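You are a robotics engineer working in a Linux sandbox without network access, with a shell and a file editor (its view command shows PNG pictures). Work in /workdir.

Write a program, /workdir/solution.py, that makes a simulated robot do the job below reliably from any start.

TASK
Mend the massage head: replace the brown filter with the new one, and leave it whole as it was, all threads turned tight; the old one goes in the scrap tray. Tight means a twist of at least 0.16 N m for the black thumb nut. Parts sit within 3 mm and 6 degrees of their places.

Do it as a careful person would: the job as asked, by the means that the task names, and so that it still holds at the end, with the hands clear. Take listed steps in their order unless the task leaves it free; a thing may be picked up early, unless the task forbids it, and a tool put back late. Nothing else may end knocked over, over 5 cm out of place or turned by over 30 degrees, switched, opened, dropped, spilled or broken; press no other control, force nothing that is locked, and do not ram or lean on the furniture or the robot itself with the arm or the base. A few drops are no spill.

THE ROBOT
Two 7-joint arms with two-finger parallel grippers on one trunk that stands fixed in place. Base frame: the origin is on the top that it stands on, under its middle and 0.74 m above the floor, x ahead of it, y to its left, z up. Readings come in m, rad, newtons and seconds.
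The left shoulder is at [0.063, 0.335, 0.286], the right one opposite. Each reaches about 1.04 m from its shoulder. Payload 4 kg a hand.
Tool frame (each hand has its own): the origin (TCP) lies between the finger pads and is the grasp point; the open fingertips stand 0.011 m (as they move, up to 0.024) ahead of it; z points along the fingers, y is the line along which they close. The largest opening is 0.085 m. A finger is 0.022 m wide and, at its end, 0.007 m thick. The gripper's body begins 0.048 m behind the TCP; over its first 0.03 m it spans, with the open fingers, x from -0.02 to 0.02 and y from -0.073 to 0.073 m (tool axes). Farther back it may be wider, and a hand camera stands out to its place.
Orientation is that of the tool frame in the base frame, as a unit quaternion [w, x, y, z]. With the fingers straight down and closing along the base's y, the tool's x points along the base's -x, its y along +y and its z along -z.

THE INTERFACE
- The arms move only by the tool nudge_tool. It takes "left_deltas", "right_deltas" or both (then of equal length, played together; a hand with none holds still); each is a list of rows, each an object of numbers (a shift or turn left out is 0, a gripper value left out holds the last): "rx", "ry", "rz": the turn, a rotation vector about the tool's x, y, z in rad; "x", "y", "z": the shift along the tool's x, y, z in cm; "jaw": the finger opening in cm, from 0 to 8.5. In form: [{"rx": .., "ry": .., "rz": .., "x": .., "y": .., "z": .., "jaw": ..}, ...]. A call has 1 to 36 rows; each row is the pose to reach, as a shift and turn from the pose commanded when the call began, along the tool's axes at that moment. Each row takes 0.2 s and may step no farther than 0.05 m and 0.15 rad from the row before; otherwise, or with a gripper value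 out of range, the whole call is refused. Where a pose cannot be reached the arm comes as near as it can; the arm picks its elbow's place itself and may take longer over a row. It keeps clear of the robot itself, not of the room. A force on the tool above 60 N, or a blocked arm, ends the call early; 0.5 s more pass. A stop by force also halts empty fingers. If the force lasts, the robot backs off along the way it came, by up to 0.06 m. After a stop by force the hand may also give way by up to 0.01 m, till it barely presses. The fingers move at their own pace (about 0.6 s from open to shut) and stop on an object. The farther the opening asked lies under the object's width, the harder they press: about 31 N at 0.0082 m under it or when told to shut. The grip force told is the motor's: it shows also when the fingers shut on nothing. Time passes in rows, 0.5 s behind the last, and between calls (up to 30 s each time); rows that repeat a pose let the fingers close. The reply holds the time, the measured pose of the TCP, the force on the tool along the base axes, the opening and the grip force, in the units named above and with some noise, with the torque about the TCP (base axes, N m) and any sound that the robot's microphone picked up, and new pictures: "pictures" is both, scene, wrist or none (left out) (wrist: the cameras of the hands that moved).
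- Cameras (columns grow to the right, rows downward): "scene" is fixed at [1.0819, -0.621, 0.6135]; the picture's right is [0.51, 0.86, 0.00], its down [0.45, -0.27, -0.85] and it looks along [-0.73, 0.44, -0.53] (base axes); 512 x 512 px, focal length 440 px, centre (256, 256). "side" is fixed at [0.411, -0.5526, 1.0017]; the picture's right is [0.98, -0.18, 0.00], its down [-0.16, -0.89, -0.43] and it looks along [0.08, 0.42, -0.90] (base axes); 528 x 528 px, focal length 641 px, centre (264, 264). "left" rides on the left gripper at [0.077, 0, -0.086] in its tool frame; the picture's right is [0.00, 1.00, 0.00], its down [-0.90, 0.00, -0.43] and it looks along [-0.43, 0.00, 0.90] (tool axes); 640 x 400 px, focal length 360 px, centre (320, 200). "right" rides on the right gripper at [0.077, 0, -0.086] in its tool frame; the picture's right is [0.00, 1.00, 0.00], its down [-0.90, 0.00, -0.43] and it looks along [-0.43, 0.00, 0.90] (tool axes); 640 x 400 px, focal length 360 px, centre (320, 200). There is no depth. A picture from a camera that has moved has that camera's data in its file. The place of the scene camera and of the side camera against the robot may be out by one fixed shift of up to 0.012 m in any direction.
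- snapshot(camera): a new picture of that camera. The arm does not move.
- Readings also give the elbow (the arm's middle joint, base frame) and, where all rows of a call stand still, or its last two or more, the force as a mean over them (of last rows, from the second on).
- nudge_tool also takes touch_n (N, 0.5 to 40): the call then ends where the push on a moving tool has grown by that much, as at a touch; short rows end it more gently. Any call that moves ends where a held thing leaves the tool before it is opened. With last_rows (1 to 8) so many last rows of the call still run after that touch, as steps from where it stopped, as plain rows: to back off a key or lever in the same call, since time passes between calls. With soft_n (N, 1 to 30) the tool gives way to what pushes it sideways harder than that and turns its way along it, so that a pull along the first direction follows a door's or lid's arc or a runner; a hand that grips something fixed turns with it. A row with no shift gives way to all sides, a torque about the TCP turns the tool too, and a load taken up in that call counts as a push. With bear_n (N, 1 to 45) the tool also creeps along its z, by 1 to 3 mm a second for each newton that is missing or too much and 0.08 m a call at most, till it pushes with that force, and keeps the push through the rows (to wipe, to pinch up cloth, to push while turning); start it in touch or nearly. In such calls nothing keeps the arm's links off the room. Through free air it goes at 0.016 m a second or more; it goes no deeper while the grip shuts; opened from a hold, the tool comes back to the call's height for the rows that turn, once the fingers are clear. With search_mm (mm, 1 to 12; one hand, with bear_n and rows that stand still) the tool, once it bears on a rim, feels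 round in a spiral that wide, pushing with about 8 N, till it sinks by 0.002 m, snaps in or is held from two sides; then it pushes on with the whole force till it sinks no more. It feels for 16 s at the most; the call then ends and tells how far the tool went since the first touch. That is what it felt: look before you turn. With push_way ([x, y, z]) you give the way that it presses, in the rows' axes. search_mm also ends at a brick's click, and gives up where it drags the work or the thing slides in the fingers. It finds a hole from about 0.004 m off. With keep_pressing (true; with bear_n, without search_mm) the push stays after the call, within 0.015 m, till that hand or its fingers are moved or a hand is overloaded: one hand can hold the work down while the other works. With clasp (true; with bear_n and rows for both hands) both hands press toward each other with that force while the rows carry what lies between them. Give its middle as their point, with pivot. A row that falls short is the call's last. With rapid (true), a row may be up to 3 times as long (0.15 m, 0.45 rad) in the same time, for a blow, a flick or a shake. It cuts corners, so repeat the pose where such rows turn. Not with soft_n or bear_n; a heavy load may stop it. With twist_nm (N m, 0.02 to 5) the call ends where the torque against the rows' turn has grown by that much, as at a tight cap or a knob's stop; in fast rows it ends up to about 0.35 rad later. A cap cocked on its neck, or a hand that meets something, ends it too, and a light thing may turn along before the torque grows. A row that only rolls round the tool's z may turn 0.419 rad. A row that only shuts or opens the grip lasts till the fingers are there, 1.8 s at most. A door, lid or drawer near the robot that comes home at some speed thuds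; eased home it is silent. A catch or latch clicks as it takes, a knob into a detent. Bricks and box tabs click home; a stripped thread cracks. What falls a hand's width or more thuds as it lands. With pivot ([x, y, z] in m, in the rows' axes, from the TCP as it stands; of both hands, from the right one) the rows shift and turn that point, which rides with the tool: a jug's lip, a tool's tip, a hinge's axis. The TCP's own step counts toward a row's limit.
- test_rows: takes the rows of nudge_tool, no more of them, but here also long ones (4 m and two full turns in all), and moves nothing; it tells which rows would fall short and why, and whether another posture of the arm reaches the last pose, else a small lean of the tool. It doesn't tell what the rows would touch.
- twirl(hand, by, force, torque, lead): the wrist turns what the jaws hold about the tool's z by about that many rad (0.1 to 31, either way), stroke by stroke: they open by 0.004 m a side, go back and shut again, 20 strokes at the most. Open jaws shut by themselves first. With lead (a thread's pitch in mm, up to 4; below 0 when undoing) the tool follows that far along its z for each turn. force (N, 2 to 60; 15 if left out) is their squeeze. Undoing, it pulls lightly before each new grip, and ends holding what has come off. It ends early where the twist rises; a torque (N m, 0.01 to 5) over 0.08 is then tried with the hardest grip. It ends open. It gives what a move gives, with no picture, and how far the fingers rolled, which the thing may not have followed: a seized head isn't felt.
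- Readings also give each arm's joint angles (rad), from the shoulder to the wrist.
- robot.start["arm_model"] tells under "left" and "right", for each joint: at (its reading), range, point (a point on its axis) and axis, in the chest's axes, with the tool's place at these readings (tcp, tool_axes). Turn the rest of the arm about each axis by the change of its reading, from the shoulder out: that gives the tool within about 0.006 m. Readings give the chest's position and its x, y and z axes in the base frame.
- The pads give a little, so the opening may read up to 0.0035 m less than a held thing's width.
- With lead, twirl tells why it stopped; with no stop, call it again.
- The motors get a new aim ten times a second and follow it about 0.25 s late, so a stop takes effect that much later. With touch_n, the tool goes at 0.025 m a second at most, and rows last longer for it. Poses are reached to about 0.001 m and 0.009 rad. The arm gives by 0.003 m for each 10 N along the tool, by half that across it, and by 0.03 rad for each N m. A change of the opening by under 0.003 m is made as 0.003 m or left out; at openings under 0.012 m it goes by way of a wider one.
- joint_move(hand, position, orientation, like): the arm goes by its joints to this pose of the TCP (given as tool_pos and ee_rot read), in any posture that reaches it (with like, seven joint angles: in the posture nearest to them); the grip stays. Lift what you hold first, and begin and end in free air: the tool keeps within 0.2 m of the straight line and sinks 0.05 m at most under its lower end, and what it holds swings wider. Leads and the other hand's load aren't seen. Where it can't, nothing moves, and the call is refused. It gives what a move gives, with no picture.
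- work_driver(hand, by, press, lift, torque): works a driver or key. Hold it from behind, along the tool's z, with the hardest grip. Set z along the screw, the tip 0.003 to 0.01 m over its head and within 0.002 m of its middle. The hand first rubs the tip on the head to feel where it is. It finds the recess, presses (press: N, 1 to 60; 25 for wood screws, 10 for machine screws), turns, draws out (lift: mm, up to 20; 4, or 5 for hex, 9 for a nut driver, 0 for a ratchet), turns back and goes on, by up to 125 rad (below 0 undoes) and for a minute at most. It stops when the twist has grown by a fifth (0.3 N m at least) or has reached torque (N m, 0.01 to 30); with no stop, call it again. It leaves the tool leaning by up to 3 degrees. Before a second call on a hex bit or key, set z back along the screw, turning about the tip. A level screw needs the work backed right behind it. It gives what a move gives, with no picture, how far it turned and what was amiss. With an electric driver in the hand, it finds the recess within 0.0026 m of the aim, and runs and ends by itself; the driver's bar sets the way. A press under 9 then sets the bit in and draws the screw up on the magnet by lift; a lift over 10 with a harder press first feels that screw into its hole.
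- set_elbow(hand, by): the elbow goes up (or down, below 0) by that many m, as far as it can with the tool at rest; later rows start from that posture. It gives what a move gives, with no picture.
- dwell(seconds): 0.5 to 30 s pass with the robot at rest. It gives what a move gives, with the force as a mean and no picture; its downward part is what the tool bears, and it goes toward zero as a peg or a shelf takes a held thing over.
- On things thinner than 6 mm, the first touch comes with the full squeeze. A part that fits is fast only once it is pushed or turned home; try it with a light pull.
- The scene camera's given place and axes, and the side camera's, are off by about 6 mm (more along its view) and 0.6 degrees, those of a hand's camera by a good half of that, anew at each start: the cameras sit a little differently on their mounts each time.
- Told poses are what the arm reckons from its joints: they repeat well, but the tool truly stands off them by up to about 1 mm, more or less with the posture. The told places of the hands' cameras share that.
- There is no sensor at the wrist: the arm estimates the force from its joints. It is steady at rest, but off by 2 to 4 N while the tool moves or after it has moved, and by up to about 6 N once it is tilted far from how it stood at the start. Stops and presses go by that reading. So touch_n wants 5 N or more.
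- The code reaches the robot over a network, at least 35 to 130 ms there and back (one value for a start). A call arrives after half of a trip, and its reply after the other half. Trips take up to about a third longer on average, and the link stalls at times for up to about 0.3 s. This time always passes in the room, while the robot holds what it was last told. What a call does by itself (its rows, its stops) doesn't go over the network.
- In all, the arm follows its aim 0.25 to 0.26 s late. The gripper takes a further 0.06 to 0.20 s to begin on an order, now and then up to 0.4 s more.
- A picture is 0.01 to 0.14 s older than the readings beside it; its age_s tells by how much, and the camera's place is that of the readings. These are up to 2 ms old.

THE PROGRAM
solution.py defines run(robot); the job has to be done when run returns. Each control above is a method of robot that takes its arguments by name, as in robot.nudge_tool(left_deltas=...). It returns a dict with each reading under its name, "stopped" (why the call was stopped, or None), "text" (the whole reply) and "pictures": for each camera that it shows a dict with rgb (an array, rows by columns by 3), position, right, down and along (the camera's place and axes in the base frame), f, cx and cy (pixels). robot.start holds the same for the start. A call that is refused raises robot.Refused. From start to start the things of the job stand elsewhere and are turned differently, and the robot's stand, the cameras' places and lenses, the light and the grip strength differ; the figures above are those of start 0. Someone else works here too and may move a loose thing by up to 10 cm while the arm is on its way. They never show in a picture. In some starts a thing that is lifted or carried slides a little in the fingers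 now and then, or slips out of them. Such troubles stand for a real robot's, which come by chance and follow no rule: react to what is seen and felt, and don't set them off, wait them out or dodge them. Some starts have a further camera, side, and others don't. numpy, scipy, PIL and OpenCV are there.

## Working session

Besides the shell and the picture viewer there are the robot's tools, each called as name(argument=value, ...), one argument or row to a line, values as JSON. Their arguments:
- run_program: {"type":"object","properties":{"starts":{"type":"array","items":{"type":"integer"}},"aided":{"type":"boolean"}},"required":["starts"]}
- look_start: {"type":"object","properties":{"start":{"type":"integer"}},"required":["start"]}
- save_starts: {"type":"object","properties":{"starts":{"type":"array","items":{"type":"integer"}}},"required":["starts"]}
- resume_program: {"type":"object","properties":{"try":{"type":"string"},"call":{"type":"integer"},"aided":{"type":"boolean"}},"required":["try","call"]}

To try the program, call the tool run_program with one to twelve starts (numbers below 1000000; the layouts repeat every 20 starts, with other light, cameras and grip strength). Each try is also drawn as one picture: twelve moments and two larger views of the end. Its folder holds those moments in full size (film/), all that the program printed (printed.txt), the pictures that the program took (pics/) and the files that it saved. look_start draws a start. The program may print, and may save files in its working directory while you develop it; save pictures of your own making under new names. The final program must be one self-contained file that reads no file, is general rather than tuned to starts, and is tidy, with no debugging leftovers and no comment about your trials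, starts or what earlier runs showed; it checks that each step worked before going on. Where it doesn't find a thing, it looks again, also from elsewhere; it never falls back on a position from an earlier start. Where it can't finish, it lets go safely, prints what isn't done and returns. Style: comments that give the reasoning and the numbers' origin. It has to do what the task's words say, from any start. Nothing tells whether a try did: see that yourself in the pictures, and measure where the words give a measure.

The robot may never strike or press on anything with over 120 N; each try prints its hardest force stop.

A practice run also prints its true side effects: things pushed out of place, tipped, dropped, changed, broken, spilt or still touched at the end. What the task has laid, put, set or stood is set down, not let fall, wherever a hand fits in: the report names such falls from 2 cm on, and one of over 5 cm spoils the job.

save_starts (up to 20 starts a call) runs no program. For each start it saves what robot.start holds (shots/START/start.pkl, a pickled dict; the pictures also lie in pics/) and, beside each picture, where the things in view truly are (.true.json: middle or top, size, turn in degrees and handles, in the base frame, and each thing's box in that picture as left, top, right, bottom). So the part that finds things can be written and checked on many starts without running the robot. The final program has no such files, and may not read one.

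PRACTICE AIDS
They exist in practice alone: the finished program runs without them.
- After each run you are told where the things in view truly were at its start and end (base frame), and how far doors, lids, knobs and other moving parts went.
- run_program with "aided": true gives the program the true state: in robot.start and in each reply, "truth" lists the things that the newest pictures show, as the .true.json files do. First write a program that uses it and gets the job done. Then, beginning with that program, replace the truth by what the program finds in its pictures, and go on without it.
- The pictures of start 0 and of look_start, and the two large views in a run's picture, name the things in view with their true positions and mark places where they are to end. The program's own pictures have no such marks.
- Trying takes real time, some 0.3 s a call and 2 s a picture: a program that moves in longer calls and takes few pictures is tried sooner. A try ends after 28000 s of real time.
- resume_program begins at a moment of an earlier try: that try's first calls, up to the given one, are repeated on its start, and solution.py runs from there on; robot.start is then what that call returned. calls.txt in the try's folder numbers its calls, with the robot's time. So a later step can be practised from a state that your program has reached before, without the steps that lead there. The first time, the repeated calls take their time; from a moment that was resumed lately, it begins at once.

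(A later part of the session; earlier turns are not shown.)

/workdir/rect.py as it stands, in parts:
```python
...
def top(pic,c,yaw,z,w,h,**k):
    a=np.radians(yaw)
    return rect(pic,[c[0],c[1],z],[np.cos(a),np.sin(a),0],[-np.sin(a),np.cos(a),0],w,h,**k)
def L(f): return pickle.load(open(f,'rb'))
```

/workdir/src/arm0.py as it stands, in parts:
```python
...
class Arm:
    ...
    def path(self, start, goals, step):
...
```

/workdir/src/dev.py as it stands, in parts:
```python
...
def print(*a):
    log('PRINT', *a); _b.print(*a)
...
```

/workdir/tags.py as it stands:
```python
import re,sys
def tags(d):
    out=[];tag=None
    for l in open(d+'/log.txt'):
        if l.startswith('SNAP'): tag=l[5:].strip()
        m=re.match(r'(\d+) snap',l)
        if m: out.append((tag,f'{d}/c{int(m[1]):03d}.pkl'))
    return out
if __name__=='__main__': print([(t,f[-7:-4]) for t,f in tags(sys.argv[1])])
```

```bash
cd /workdir; for d in runs/013*; do echo $d; grep 'landed\| over$\|left the\|sound\|heard\|search\|sank' $d/log.txt | cut -c1-300 ; python3 tags.py $d; done
```

```text
runs/013_start20
SNAP roller park over
landed [ 0.8  0.6 -0.9]
SNAP roller park over
landed [ 0.4  1.  -0.9]
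SNAP old tray over
landed [0.1 0.1 0.2]
SNAP new in over
landed [-1.1093  0.5735  6.6   ]
SNAP roller in over
landed [ 0.1572  1.2136 -1.7   ]
SNAP roller in over
landed [ 0.1243  0.4333 -2.2   ]
SNAP frame on over
landed [-0.2032  0.2725 -0.2   ]
SNAP nut on over
landed [-0.0905  0.9156 -0.6   ]
SNAP nut on over
landed [ 0.872  -0.0686  0.3   ]
[('roller park over', '002'), ('roller park left', '006'), ('roller hover', '008'), ('roller gripped', '012'), ('roller lifted', '015'), ('roller park over', '017'), ('roller park left', '021'), ('norollers', '023'), ('norollers', '025'), ('norollers', '027'), ('old hover', '029'), ('old gripped', '033'), ('old lifted', '036'), ('old tray over', '038'), ('old tray left', '042'), ('empty', '044'), ('empty', '046'), ('empty', '048'), ('new', '050'), ('new hover', '052'), ('new gripped', '056'), ('new lifted', '059'), ('new carried', '061'), ('new in over', '063'), ('new in left', '067'), ('roller find', '069'), ('roller back hover', '071'), ('roller back gripped', '075'), ('roller back lifted', '078'), ('roller in over', '080'), ('roller in left', '084'), ('roller find', '086'), ('roller back hover', '088'), ('roller back gripped', '092'), ('roller back lifted', '095'), ('roller in over', '097'), ('roller in left', '101'), ('frame find', '103'), ('frame back hover', '105'), ('frame back gripped', '109'), ('frame back lifted', '112'), ('frame on over', '114'), ('frame on left', '118'), ('nut back hover', '120'), ('nut back gripped', '124'), ('nut back lifted', '127'), ('nut on over', '129'), ('nut sunk', '131'), ('nut left', '134'), ('nut back hover', '136'), ('nut back gripped', '140'), ('nut back lifted', '143'), ('nut on over', '145'), ('nut sunk', '147'), ('nut left', '150')]
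```

```bash
cd /workdir && ls && ls src runs && cat src/arm0.py && cat src/dev.py
```

```text
lib0.py
mont.py
pics
rect.py
runs
shots
solution.py
src
start0
summ.py
tags.py
tmp
runs:
002_start0
003_start0
004_start0
005_start0
006_start0
007_start0
008_start0
009_start0
009_start10
009_start2
009_start6
010_start0
010_start7
011_start0
011_start7
012_start20
012_start27
013_start20

src:
aided.py
aided2.py
arm0.py
dev.py
import numpy as np
import cv2
from scipy.spatial.transform import Rotation
PI=np.pi
def pose(x=0., y=0., z=0., yaw=0.):
    T = np.eye(4)
    T[:2, :2] = [[np.cos(yaw), -np.sin(yaw)], [np.sin(yaw), np.cos(yaw)]]
    T[:3, 3] = x, y, z
    return T
def turn(rotvec):
    T = np.eye(4)
    T[:3, :3] = Rotation.from_rotvec(rotvec).as_matrix()
    return T
inv = np.linalg.inv
def wrap(a, period=2*PI):
    return (a + period/2) % period - period/2
def yaw_of(T):
    up = np.sign(T[2,2])
    return np.arctan2(-up*T[0, 1], up*T[1, 1])
def rotvec_of(T):
    return Rotation.from_matrix(T[:3, :3]).as_rotvec()
def raised(T, dz):
    return pose(z=dz) @ T
def at_height(T, z):
    return raised(T, z - T[2, 3])
DOWN = turn([PI, 0, 0])
class Arm:
    def __init__(self, robot, hand):
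        self.robot, self.hand, self.reply = robot, hand, robot.start
        model = robot.start['arm_model'][hand]
        chest = np.array(robot.start['chest position'])
        self.zero = np.array(model['at']); self.limits=np.array(model['range'])
        self.points = np.array(model['point']) + chest
        self.axes = np.array(model['axis'])
        self.home = np.eye(4)
        self.home[:3, :3] = np.array(model['tool_axes']).T
        self.home[:3, 3] = np.array(model['tcp']) + chest
        self.foot = self.points[0, :2]
        self.aim = self.tool
    def read(self, name):
        return np.array(self.reply[f'{self.hand}_{name}'])
    @property
    def tool(self):
        T = pose(*self.read('tool_pos'))
        T[:3, :3] = Rotation.from_quat(np.roll(self.read('ee_rot'), -1)).as_matrix()
        return T
    def bearing(self, T):
        return np.arctan2(T[1, 3] - self.foot[1], T[0, 3] - self.foot[0])
    def wrist(self, T):
        return wrap(yaw_of(T) - self.bearing(T))
    def chain(self, q):
        T, points, axes = np.eye(4), [], []
        for point, axis, angle in zip(self.points, self.axes, q - self.zero):
            points.append(T[:3, :3] @ point + T[:3, 3]); axes.append(T[:3, :3] @ axis)
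            T = T @ pose(*point) @ turn(axis * angle) @ pose(*-point)
        return T @ self.home, np.array(points), np.array(axes)
    def posture(self, T):
        s=self.axes[0,2]
        q = np.array([self.bearing(T) * s, 0.5, 0, 1.6, 0, 1.0, self.wrist(T)*s])
        for _ in range(40):
            now, points, axes = self.chain(q)
            miss = np.r_[T[:3, 3] - now[:3, 3], 0.3 * rotvec_of(T @ inv(now))]
            if np.linalg.norm(miss) < 1e-4: break
            J = np.vstack([np.cross(axes, now[:3, 3] - points).T, 0.3 * axes.T]); J[:, 2] = 0
            step = J.T @ np.linalg.solve(J @ J.T + 1e-4 * np.eye(6), miss)
            q = q + step * min(1, 0.4 / np.abs(step).max())
        return q
    def swing(self, T):
        self.reply = self.robot.joint_move(hand=self.hand, position=T[:3, 3].tolist(),
            orientation=np.roll(Rotation.from_matrix(T[:3, :3]).as_quat(), 1).tolist(), like=self.posture(T).tolist())
        self.aim = self.tool if self.reply['stopped'] else T
    def send(self, rows, **options):
        rows = [{k: float(v) for k, v in row.items()} for row in rows]
        self.reply = self.robot.nudge_tool(**{self.hand + '_deltas': rows}, **options)
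        return self.reply['stopped']
    def path(self, start, goals, step):
        poses = []
        for goal in goals:
            spin = self.wrist(goal) + self.bearing(goal) - self.wrist(start) - self.bearing(start)
            lean = rotvec_of(inv(start) @ pose(yaw=-spin) @ goal)
            shift = goal[:3, 3] - start[:3, 3]
            n = int(max(np.linalg.norm(shift) / step, (abs(spin) + np.linalg.norm(lean)) / 0.14)) + 1
            for f in np.arange(1, n + 1) / n:
                T = pose(yaw=f * spin) @ start @ turn(f * lean)
                T[:3, 3] = start[:3, 3] + f * shift
                poses.append(T)
            start = goal
        return poses
    def row(self, T):
        D = inv(self.aim) @ T
        return dict(zip(('x', 'y', 'z', 'rx', 'ry', 'rz'), np.r_[100 * D[:3, 3], rotvec_of(D)]))
    def move(self, *goals, jaw=None, step=0.04, **options):
        poses = self.path(self.aim, goals, step)
        for first in range(0, len(poses), 36):
            part = poses[first:first + 36]
            rows = [self.row(T) for T in part]
            if jaw is not None:
                rows[0]['jaw'] = 100 * jaw
            stopped = self.send(rows, **options)
            off = np.linalg.norm(self.read('tool_pos') - part[-1][:3, 3])
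            self.aim = self.tool if stopped or off > 0.0012 else part[-1]
            if stopped or off>0.005:
                if 'touch_n' not in options: raise RuntimeError(stopped)
                return stopped
    def jaws(self, width):
        return self.send([{'jaw': 100 * width}])
    def roll(self, angle, step, sink=0., before=None, after=None, **options):
        n = int(abs(angle) / step) + 1
        rows = [{'rz': angle * f, 'z': 100 * sink * f} for f in np.arange(1, n + 1) / n]
        if before is not None: rows.insert(0,{'jaw':100*before})
        if after is not None: rows.append(dict(rows[-1],jaw=100*after))
        stopped = self.send(rows, **options)
        if stopped: self.aim=self.tool
        elif 'bear_n' in options: self.aim=self.tool@pose(z=0.0003*options['bear_n'])
        else: self.aim = self.aim @ pose(z=sink, yaw=angle)
        return stopped

# ---------------------------------------------------------------- development wrapper (not in the final file)
import pickle as _pk, builtins as _b, time as _time, traceback as _tb
_inner = run
_log = None
def log(*a):
    _b.print(*a, file=_log); _log.flush()
def print(*a):
    log('PRINT', *a); _b.print(*a)
class _Spy:
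    def __init__(s, r):
        s._r = r; s.start = r.start; s.Refused = r.Refused; s.n = 0; s.last = r.start; s.seen = set()
        if 'arm_model' not in s.start: s.start = dict(s.start, arm_model=_MODEL)
        _pk.dump(s.start, open('c000.pkl', 'wb'))
    def __getattr__(s, name):
        def call(**kw):
            try: r = getattr(s._r, name)(**kw)
            except s.Refused as e:
                log('REFUSED', name, e); raise
            s.n += 1
            h = kw.get('hand') or kw.get('camera') or ('left' if 'left_deltas' in kw else 'right')
            if h not in ('left', 'right'): h = 'right'
            if 'clock' in r: s.last = r
            if r.get('pictures'): _pk.dump({**s.last, **r}, open(f'c{s.n:03d}.pkl', 'wb'))
            ex = [l[:150] for l in r['text'].split('\n') if not l.startswith(('left_', 'right_', 'chest', 'clock', 'left joints', 'right joints', 'stops so'))]
            o = {k: (len(v) if isinstance(v, list) else v) for k, v in kw.items() if k not in('hand','camera','position','orientation','like')}
            if name=='snapshot': log(s.n,'snap',kw['camera'])
            elif h+'_tool_pos' in r:
                log(s.n, r['clock'], name[:5], *o.values(), 'p', r[h+'_tool_pos'], 'F', r[h+'_force'], 'Mz', r[h+'_moment'][2], 'w', r[h+'_grip_width'], r[h+'_grasp_force'], 'J', [round(v,2) for v in r[h+'_joint angles']], *ex)
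            else: log(s.n,name,*ex)
            for t in r.get('truth') or []:
                if 'centre' in t:
                    key = (t['name'], tuple(t['centre']), t['yaw'], t['tilt'])
                    if key not in s.seen: s.seen.add(key); log('      T', *key)
            return r
        return call
def run(robot):
    global _log
    _log = open('log.txt', 'w')
    np.set_printoptions(precision=4, suppress=True, linewidth=200)
    t=_time.process_time(); w=_time.time()
    try: _inner(_Spy(robot))
    except Exception:
        log(_tb.format_exc()); raise
    log('cpu',_time.process_time()-t,'wall',_time.time()-w)
_MODEL = {'left': {'at': [0.54245, 0.66672, -0.58224, 0.81455, 0.35116, 1.73276, 2.18149], 'range': [[-3.05433, 3.05433], [-2.19911, 2.19911], [-3.05433, 3.05433], [0.03491, 2.53073], [-3.05433, 3.05433], [-2.04204, 2.04204], [-3.05433, 3.05433]], 'point': [[0.06, 0.33, -0.1283], [0.0628, 0.3346, 0.0], [0.1775, 0.2729, 0.1654], [0.2838, 0.2026, 0.3328], [0.3967, 0.031, 0.3691], [0.4565, -0.0547, 0.3864], [0.4564, -0.0552, 0.219]], 'axis': [[0.0, 0.0, -1.0], [0.5162, 0.8565, 0.0], [0.5297, -0.3193, 0.7858], [0.8013, 0.4923, -0.3401], [0.5659, -0.8081, 0.1635], [0.8192, 0.5735, -0.0008], [0.0006, -0.0023, -1.0]], 'slides': [False, False, False, False, False, False, False], 'tcp': [0.4565, -0.0555, 0.0769], 'tool_axes': [[-1.0, -0.0001, -0.0006], [-0.0001, 1.0, -0.0023], [0.0006, -0.0023, -1.0]]}, 'right': {'at': [-0.2604, 0.4393, 0.53093, 1.35752, -0.21974, 1.40359, -2.35567], 'range': [[-3.05433, 3.05433], [-2.19911, 2.19911], [-3.05433, 3.05433], [0.03491, 2.53073], [-3.05433, 3.05433], [-2.04204, 2.04204], [-3.05433, 3.05433]], 'point': [[0.06, -0.33, -0.1283], [0.0586, -0.3352, 0.0], [0.1434, -0.3644, 0.1904], [0.2341, -0.3829, 0.3795], [0.3836,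 -0.5237, 0.3433], [0.4575, -0.5975, 0.3256], [0.4575, -0.5974, 0.1582]], 'axis': [[0.0, 0.0, 1.0], [0.2574, 0.9663, 0.0], [-0.4109, 0.1095, -0.9051], [0.6648, 0.7153, -0.2153], [-0.6966, 0.6977, 0.1669], [0.7076, 0.7066, -0.0005], [0.0007, -0.0001, 1.0]], 'slides': [False, False, False, False, False, False, False], 'tcp': [0.4574, -0.5974, 0.0161], 'tool_axes': [[-1.0, 0.0001, 0.0007], [0.0001, 1.0, 0.0001], [-0.0007, 0.0001, -1.0]]}}
```

```bash
cd /workdir && cat src/aided2.py && cat rect.py mont.py tags.py
```

```text
TIP=0.0235
def run(robot):
    T0=robot.start['truth']
    def truth(name,near=None,src=None):
        c=[t for t in (src or A.reply['truth']) if name in t['name'] and 'centre' in t]
        if not c: return None
        t=min(c,key=lambda t:0 if near is None else np.linalg.norm(near[:2,3]-t['centre'][:2]))
        return pose(t['centre'][0],t['centre'][1],t['foot_top_z'][0],np.radians(t['yaw']))
    H=pose(0.395,-0.2358,0,np.radians(8.2)); B=pose(0.44,-0.204,0,-0.017); NEW=pose(0.224,-0.153,0.008,0.4); TRAY=pose(0.631,-0.162,0.008,-0.017)
    hand='right'; A=Arm(robot,hand)
    def snap(tag):
        log('SNAP',tag); A.reply={**A.reply,**robot.snapshot(camera=hand)}
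    def best(*Ts): return min(Ts,key=lambda T:abs(A.wrist(T)))
    def view(P,h,heading):
        return pose(*P[:2,3],P[2,3]+h-0.086,heading)@pose(x=0.42*h-0.077)@DOWN
    az=A.bearing(H)
    def fly(G,clear,jaw=None,z=0.135):
        A.move(at_height(A.aim,z),at_height(G,z),raised(G,clear),jaw=jaw)
    def pick(tag,G,opening,width):
        fly(G,0.05,opening); snap(tag+' hover')
        A.move(raised(G,0.02)); A.move(G,step=0.005,touch_n=8)
        A.jaws(max(0,width-0.009)); snap(tag+' gripped')
        A.move(raised(G,0.02),step=0.005); A.move(raised(G,0.05)); snap(tag+' lifted')
    def put(tag,G,opening,clear=0.03):
        fly(G,clear); snap(tag+' over')
        A.move(raised(G,-0.003),step=0.004,touch_n=6)
        log('landed',1000*(A.tool[:3,3]-G[:3,3]))
        if 'nut on' in tag: return
        A.jaws(opening); A.move(raised(G,0.05)); snap(tag+' left')
    flip=pose(yaw=PI)
    spots={'right':dict(n=[(-0.09,0.09),(0.04,0.085)],f=(0.165,-0.062),r=[(-0.22,-0.055,0),(-0.165,-0.06,0)]),
           'left':dict(n=[(-0.09,0.09),(0.04,0.085)],f=(0.165,-0.062),r=[(-0.2,0.075,1.57),(0.095,0.04,0)])}[hand]
    G={}
    S=5*PI/3
    G['n',0]=pose(0.35,-0.113,0.014+TIP,0.3)@DOWN; G['n',1]=pose(0.482,-0.12,0.014+TIP,0.25)@DOWN
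    gf=[pose(0,s*0.041,0.0055+TIP)@f@DOWN for s in (1,) for f in (np.eye(4),flip)]
    gf=min(gf,key=lambda g:abs(A.wrist(H@g)))
    F=pose(0.604,-0.268,0.008,-0.017)
    gr=min([pose(yaw=s*PI/2)@DOWN for s in(1,-1)],key=lambda g:abs(A.wrist(H@g)))
    for i,x in enumerate((-0.024,0.024)):
        if i: pick('roller',H@pose(x,0,0.0465+TIP)@gr,0.038,0.028)
        G['r',i]=pose(0.39+0.08*i,-0.025,0.0065+TIP,0.3*i)@gr; G['r',i]=best(G['r',i],G['r',i]@flip)
        put('roller park',G['r',i],0.04)
    for dh in(-1.57,0,1.57):
        fly(view(raised(H,0.05),0.16,az+dh),0,0.085); snap('norollers')
    pick('old',H@pose(0,0,0.0265+TIP)@gr,0.026,0.012)
    g=raised(TRAY,0.0145+TIP)@gr; put('old tray',best(g,g@flip),0.026,0.04)
    for dh in(-1.57,0,1.57):
        fly(view(raised(H,0.04),0.16,az+dh),0,0.085); snap('empty')
    fly(view(NEW,0.25,A.bearing(NEW)+(2 if hand=='left' else 0)),0); snap('new'); NEW=truth('new')
    for k in range(2):
        g=raised(NEW,0.0105+TIP)@gr; pick('new',best(g,g@flip),0.026,0.012)
        if A.read('grip_width')>0.008: break
        fly(view(NEW,0.3,A.bearing(NEW)),0,0.085); snap('new'); NEW=truth('new')
    def head():
        h=truth('massage'); return pose(*(h@pose(y=-0.013))[:2,3],0,yaw_of(h))
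    fly(H@pose(0,0,0.135)@gr,0); snap('new carried'); H=head()
    put('new in',H@pose(0,0,0.0265+TIP)@gr,0.026)
    for i,x in enumerate((-0.024,0.024)):
        fly(G['r',i],0.05,0.04); snap('roller find'); R=truth('roller',G['r',i]); g=raised(R,0.006+TIP)@gr
        pick('roller back',best(g,g@flip),0.04,0.028)
        put('roller in',H@pose(x,0,0.0465+TIP)@gr,0.038)
    fly(F@gf,0.05,0.02); snap('frame find'); F=truth('frame')
    pick('frame back',F@gf,0.02,0.008)
    put('frame on',raised(H,0.06)@gf,0.02); H=head()
    for i,x in enumerate((-0.07,0.07)):
        pick('nut back',G['n',i],0.04,0.0)
        N=H@pose(x,0,0.077+TIP); g=pose(*N[:3,3],A.bearing(N))@DOWN
        put('nut on',g,0.036)
        if A.tool[2,3]>g[2,3]+0.003:
            A.send([{}]*3,bear_n=8,search_mm=3); A.aim=A.tool
        snap('nut sunk')
        A.jaws(0.036);A.move(raised(A.aim,0.05)); snap('nut left')
import sys,pickle,numpy as np,cv2
from PIL import Image
def proj(pic,P):
    d=np.asarray(P)-np.asarray(pic['position']); z=d@np.asarray(pic['along'])
    return np.stack([pic['cx']+pic['f']*(d@np.asarray(pic['right']))/z, pic['cy']+pic['f']*(d@np.asarray(pic['down']))/z],-1)
def rect(pic,o,ex,ey,w,h,res=0.0002,grid=0.01):
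    xs=np.arange(-w,w,res); ys=np.arange(h,-h,-res)
    X,Y=np.meshgrid(xs,ys)
    P=np.asarray(o)+X[...,None]*np.asarray(ex)+Y[...,None]*np.asarray(ey)
    uv=(proj(pic,P)-0.5).astype(np.float32)
    im=cv2.remap(pic['rgb'],uv[...,0],uv[...,1],cv2.INTER_CUBIC)
    im=(255*(im/255.)**0.7).astype(np.uint8)
    if grid:
        for gx in np.arange(-20,21)*grid:
            for gy in np.arange(-20,21)*grid:
                cv2.drawMarker(im,(int(round((gx+w)/res)),int(round((h-gy)/res))),(255,0,0) if gx and gy else (255,255,0),cv2.MARKER_CROSS,5)
    return im
def top(pic,c,yaw,z,w,h,**k):
    a=np.radians(yaw)
    return rect(pic,[c[0],c[1],z],[np.cos(a),np.sin(a),0],[-np.sin(a),np.cos(a),0],w,h,**k)
def L(f): return pickle.load(open(f,'rb'))
import sys,pickle,numpy as np
from PIL import Image
def load(f):
    if f.endswith('.pkl'):
        d=pickle.load(open(f,'rb')); return Image.fromarray(d['rgb'] if 'rgb' in d else list(d['pictures'].values())[0]['rgb'])
    return Image.open(f).convert('RGB')
out,cols,sc=sys.argv[1],int(sys.argv[2]),float(sys.argv[3]); fs=sys.argv[4:]
ims=[load(f) for f in fs]; ims=[i.resize((int(i.width*sc),int(i.height*sc)),Image.LANCZOS) for i in ims]
w=max(i.width for i in ims);h=max(i.height for i in ims)
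W=Image.new('RGB',(w*cols,h*((len(ims)+cols-1)//cols)))
for k,i in enumerate(ims): W.paste(i,(k%cols*w,k//cols*h))
W.save(out)
import re,sys
def tags(d):
    out=[];tag=None
    for l in open(d+'/log.txt'):
        if l.startswith('SNAP'): tag=l[5:].strip()
        m=re.match(r'(\d+) snap',l)
        if m: out.append((tag,f'{d}/c{int(m[1]):03d}.pkl'))
    return out
if __name__=='__main__': print([(t,f[-7:-4]) for t,f in tags(sys.argv[1])])
```

```bash
cd /workdir && R=runs/013_start20; python3 mont.py tmp/a.png 2 1 $R/c025.pkl $R/c029.pkl $R/c044.pkl $R/c046.pkl $R/c063.pkl $R/c067.pkl; python3 mont.py tmp/b.png 2 1 start0/pics/000_scene.png start0/pics/000_side.png
```

```text
(no output)
```

View /workdir/tmp/a.png

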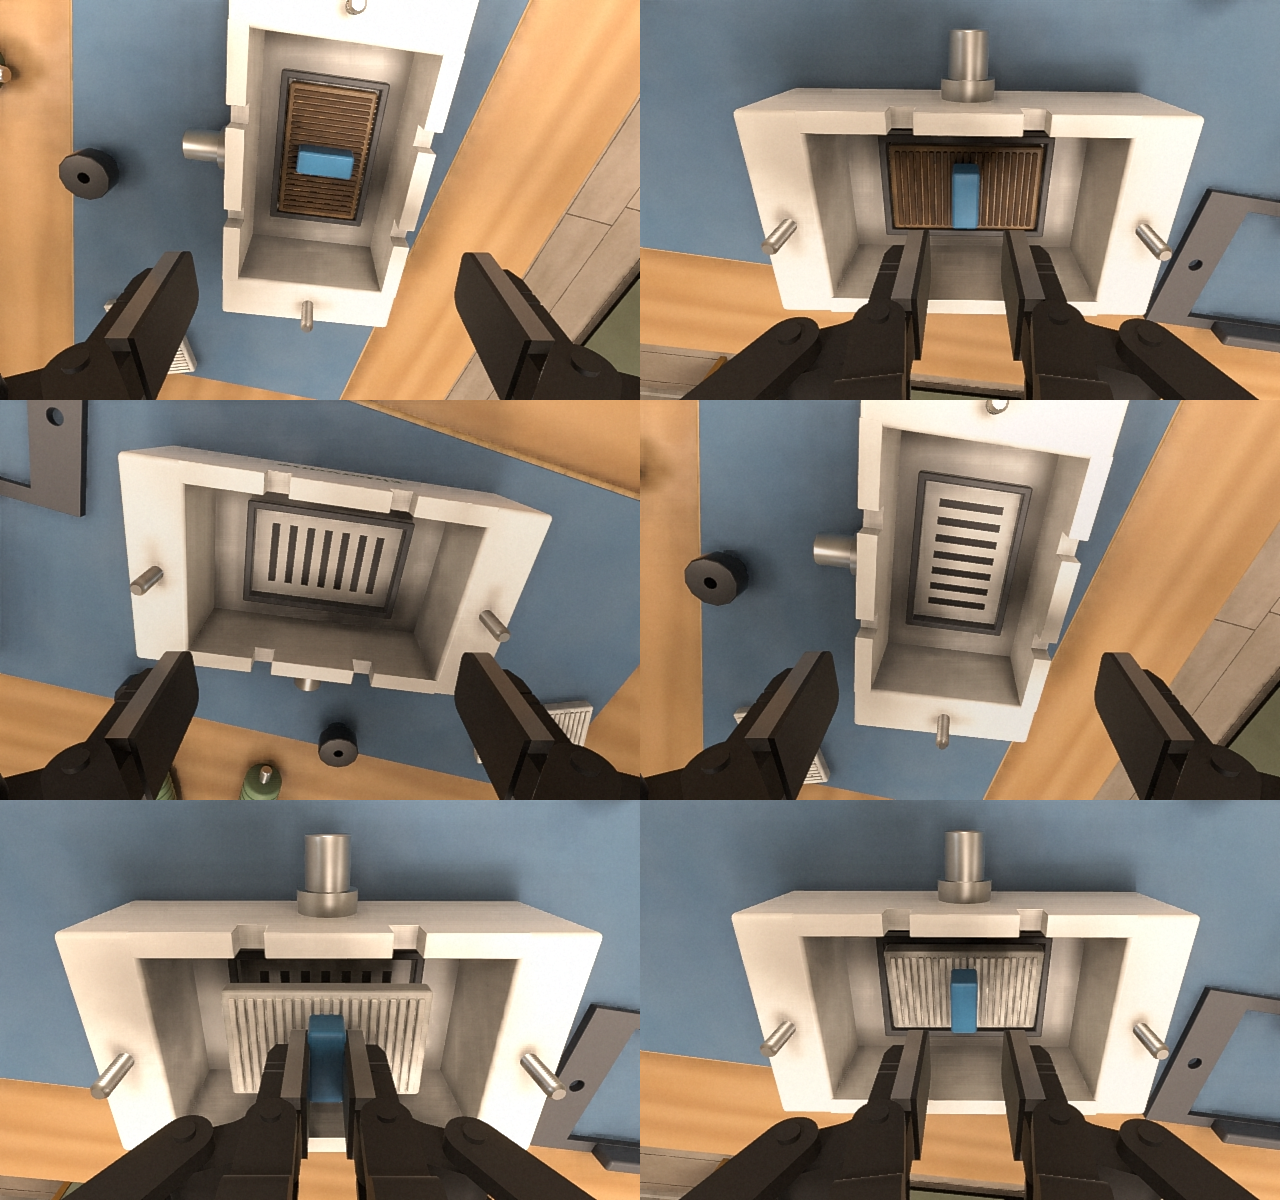

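View /workdir/tmp/b.png

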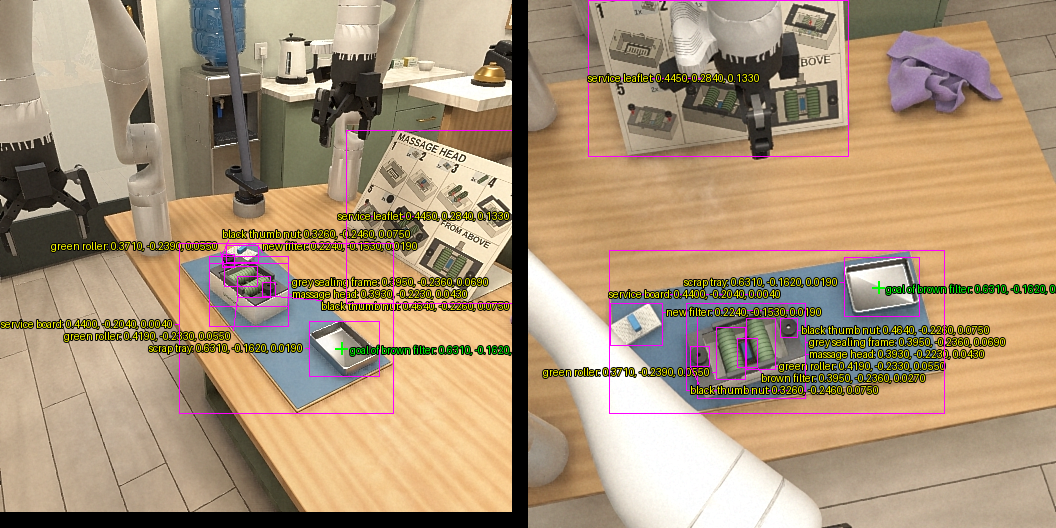

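```bash
cd /workdir && cat > tmp/r.py <<'E'
import sys; sys.path.insert(0,'.')
from rect import *
R='runs/013_start20/'
ims=[]
for f,z in (('c046',0.016),('c046',0.022),('c025',0.022),('c025',0.024)):
    d=L(R+f+'.pkl'); p=d['pictures']['right']
    print([ (t['name'],t['centre'],t['yaw']) for t in d['truth'] if 'centre' in t and 'massage' in t['name']])
    ims.append(top(p,(0.395,-0.2358),8.2,z,0.05,0.035,res=0.00014))
Image.fromarray(np.vstack([np.hstack(ims[:2]),np.hstack(ims[2:])])).save('tmp/a.png')
E
python3 tmp/r.py; grep -n "roller\|landed\|filter" runs/013_start20/log.txt | cut -c1-110 | awk 'NR<140' | grep -v SNAP | head -90
```

```text
[('massage head', [0.393, -0.223, 0.043], 8.0)]
[('massage head', [0.393, -0.223, 0.043], 8.0)]
[('massage head', [0.393, -0.223, 0.043], 8.0)]
[('massage head', [0.393, -0.223, 0.043], 8.0)]
3:      T new filter (0.224, -0.153, 0.019) 23.0 0
4:      T green roller (0.388, -0.024, 0.044) 0.0 10
5:      T green roller (0.419, -0.232, 0.054) 8.0 9
9:      T brown filter (0.395, -0.235, 0.027) 8.0 0
16:      T green roller (0.391, -0.023, 0.014) 0.0 9
17:landed [ 0.8  0.6 -0.9]
28:      T green roller (0.419, -0.232, 0.054) 8.0 10
32:      T green roller (0.419, -0.232, 0.075) 8.0 10
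34:      T green roller (0.418, -0.232, 0.105) 8.0 10
37:      T green roller (0.419, -0.232, 0.105) 8.0 10
39:      T green roller (0.471, -0.025, 0.046) 17.0 10
43:      T green roller (0.471, -0.025, 0.014) 17.0 10
44:landed [ 0.4  1.  -0.9]
46:      T green roller (0.471, -0.025, 0.014) 17.0 9
68:      T brown filter (0.396, -0.236, 0.047) 8.0 0
70:      T brown filter (0.395, -0.236, 0.077) 8.0 0
74:      T brown filter (0.631, -0.161, 0.063) -1.0 0
78:      T brown filter (0.631, -0.161, 0.023) -1.0 0
79:landed [0.1 0.1 0.2]
105:      T new filter (0.224, -0.152, 0.039) 23.0 0
107:      T new filter (0.224, -0.152, 0.069) 23.0 0
111:      T new filter (0.396, -0.236, 0.112) 8.0 0
114:      T new filter (0.396, -0.235, 0.112) 8.0 0
116:      T new filter (0.395, -0.234, 0.058) 8.0 1
119:      T new filter (0.394, -0.234, 0.057) 8.0 1
121:      T new filter (0.394, -0.234, 0.034) 8.0 0
122:landed [-1.1093  0.5735  6.6   ]
124:      T new filter (0.395, -0.235, 0.03) 8.0 9
137:      T green roller (0.392, -0.023, 0.014) 0.0 9
141:      T green roller (0.392, -0.024, 0.034) 0.0 9
143:      T green roller (0.391, -0.024, 0.064) 0.0 9
147:      T green roller (0.372, -0.24, 0.086) 8.0 9
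151:      T green roller (0.371, -0.238, 0.055) 8.0 9
152:landed [ 0.1572  1.2136 -1.7   ]
154:      T green roller (0.371, -0.239, 0.054) 8.0 9
170:      T green roller (0.471, -0.025, 0.035) 17.0 9
172:      T green roller (0.471, -0.025, 0.064) 17.0 9
176:      T green roller (0.418, -0.232, 0.087) 8.0 9
179:      T green roller (0.418, -0.233, 0.087) 8.0 9
181:landed [ 0.1243  0.4333 -2.2   ]
196:      T brown filter (0.631, -0.16, 0.023) -1.0 0
211:landed [-0.2032  0.2725 -0.2   ]
236:      T green roller (0.371, -0.238, 0.054) 8.0 9
239:landed [-0.0905  0.9156 -0.6   ]
269:landed [ 0.872  -0.0686  0.3   ]
```

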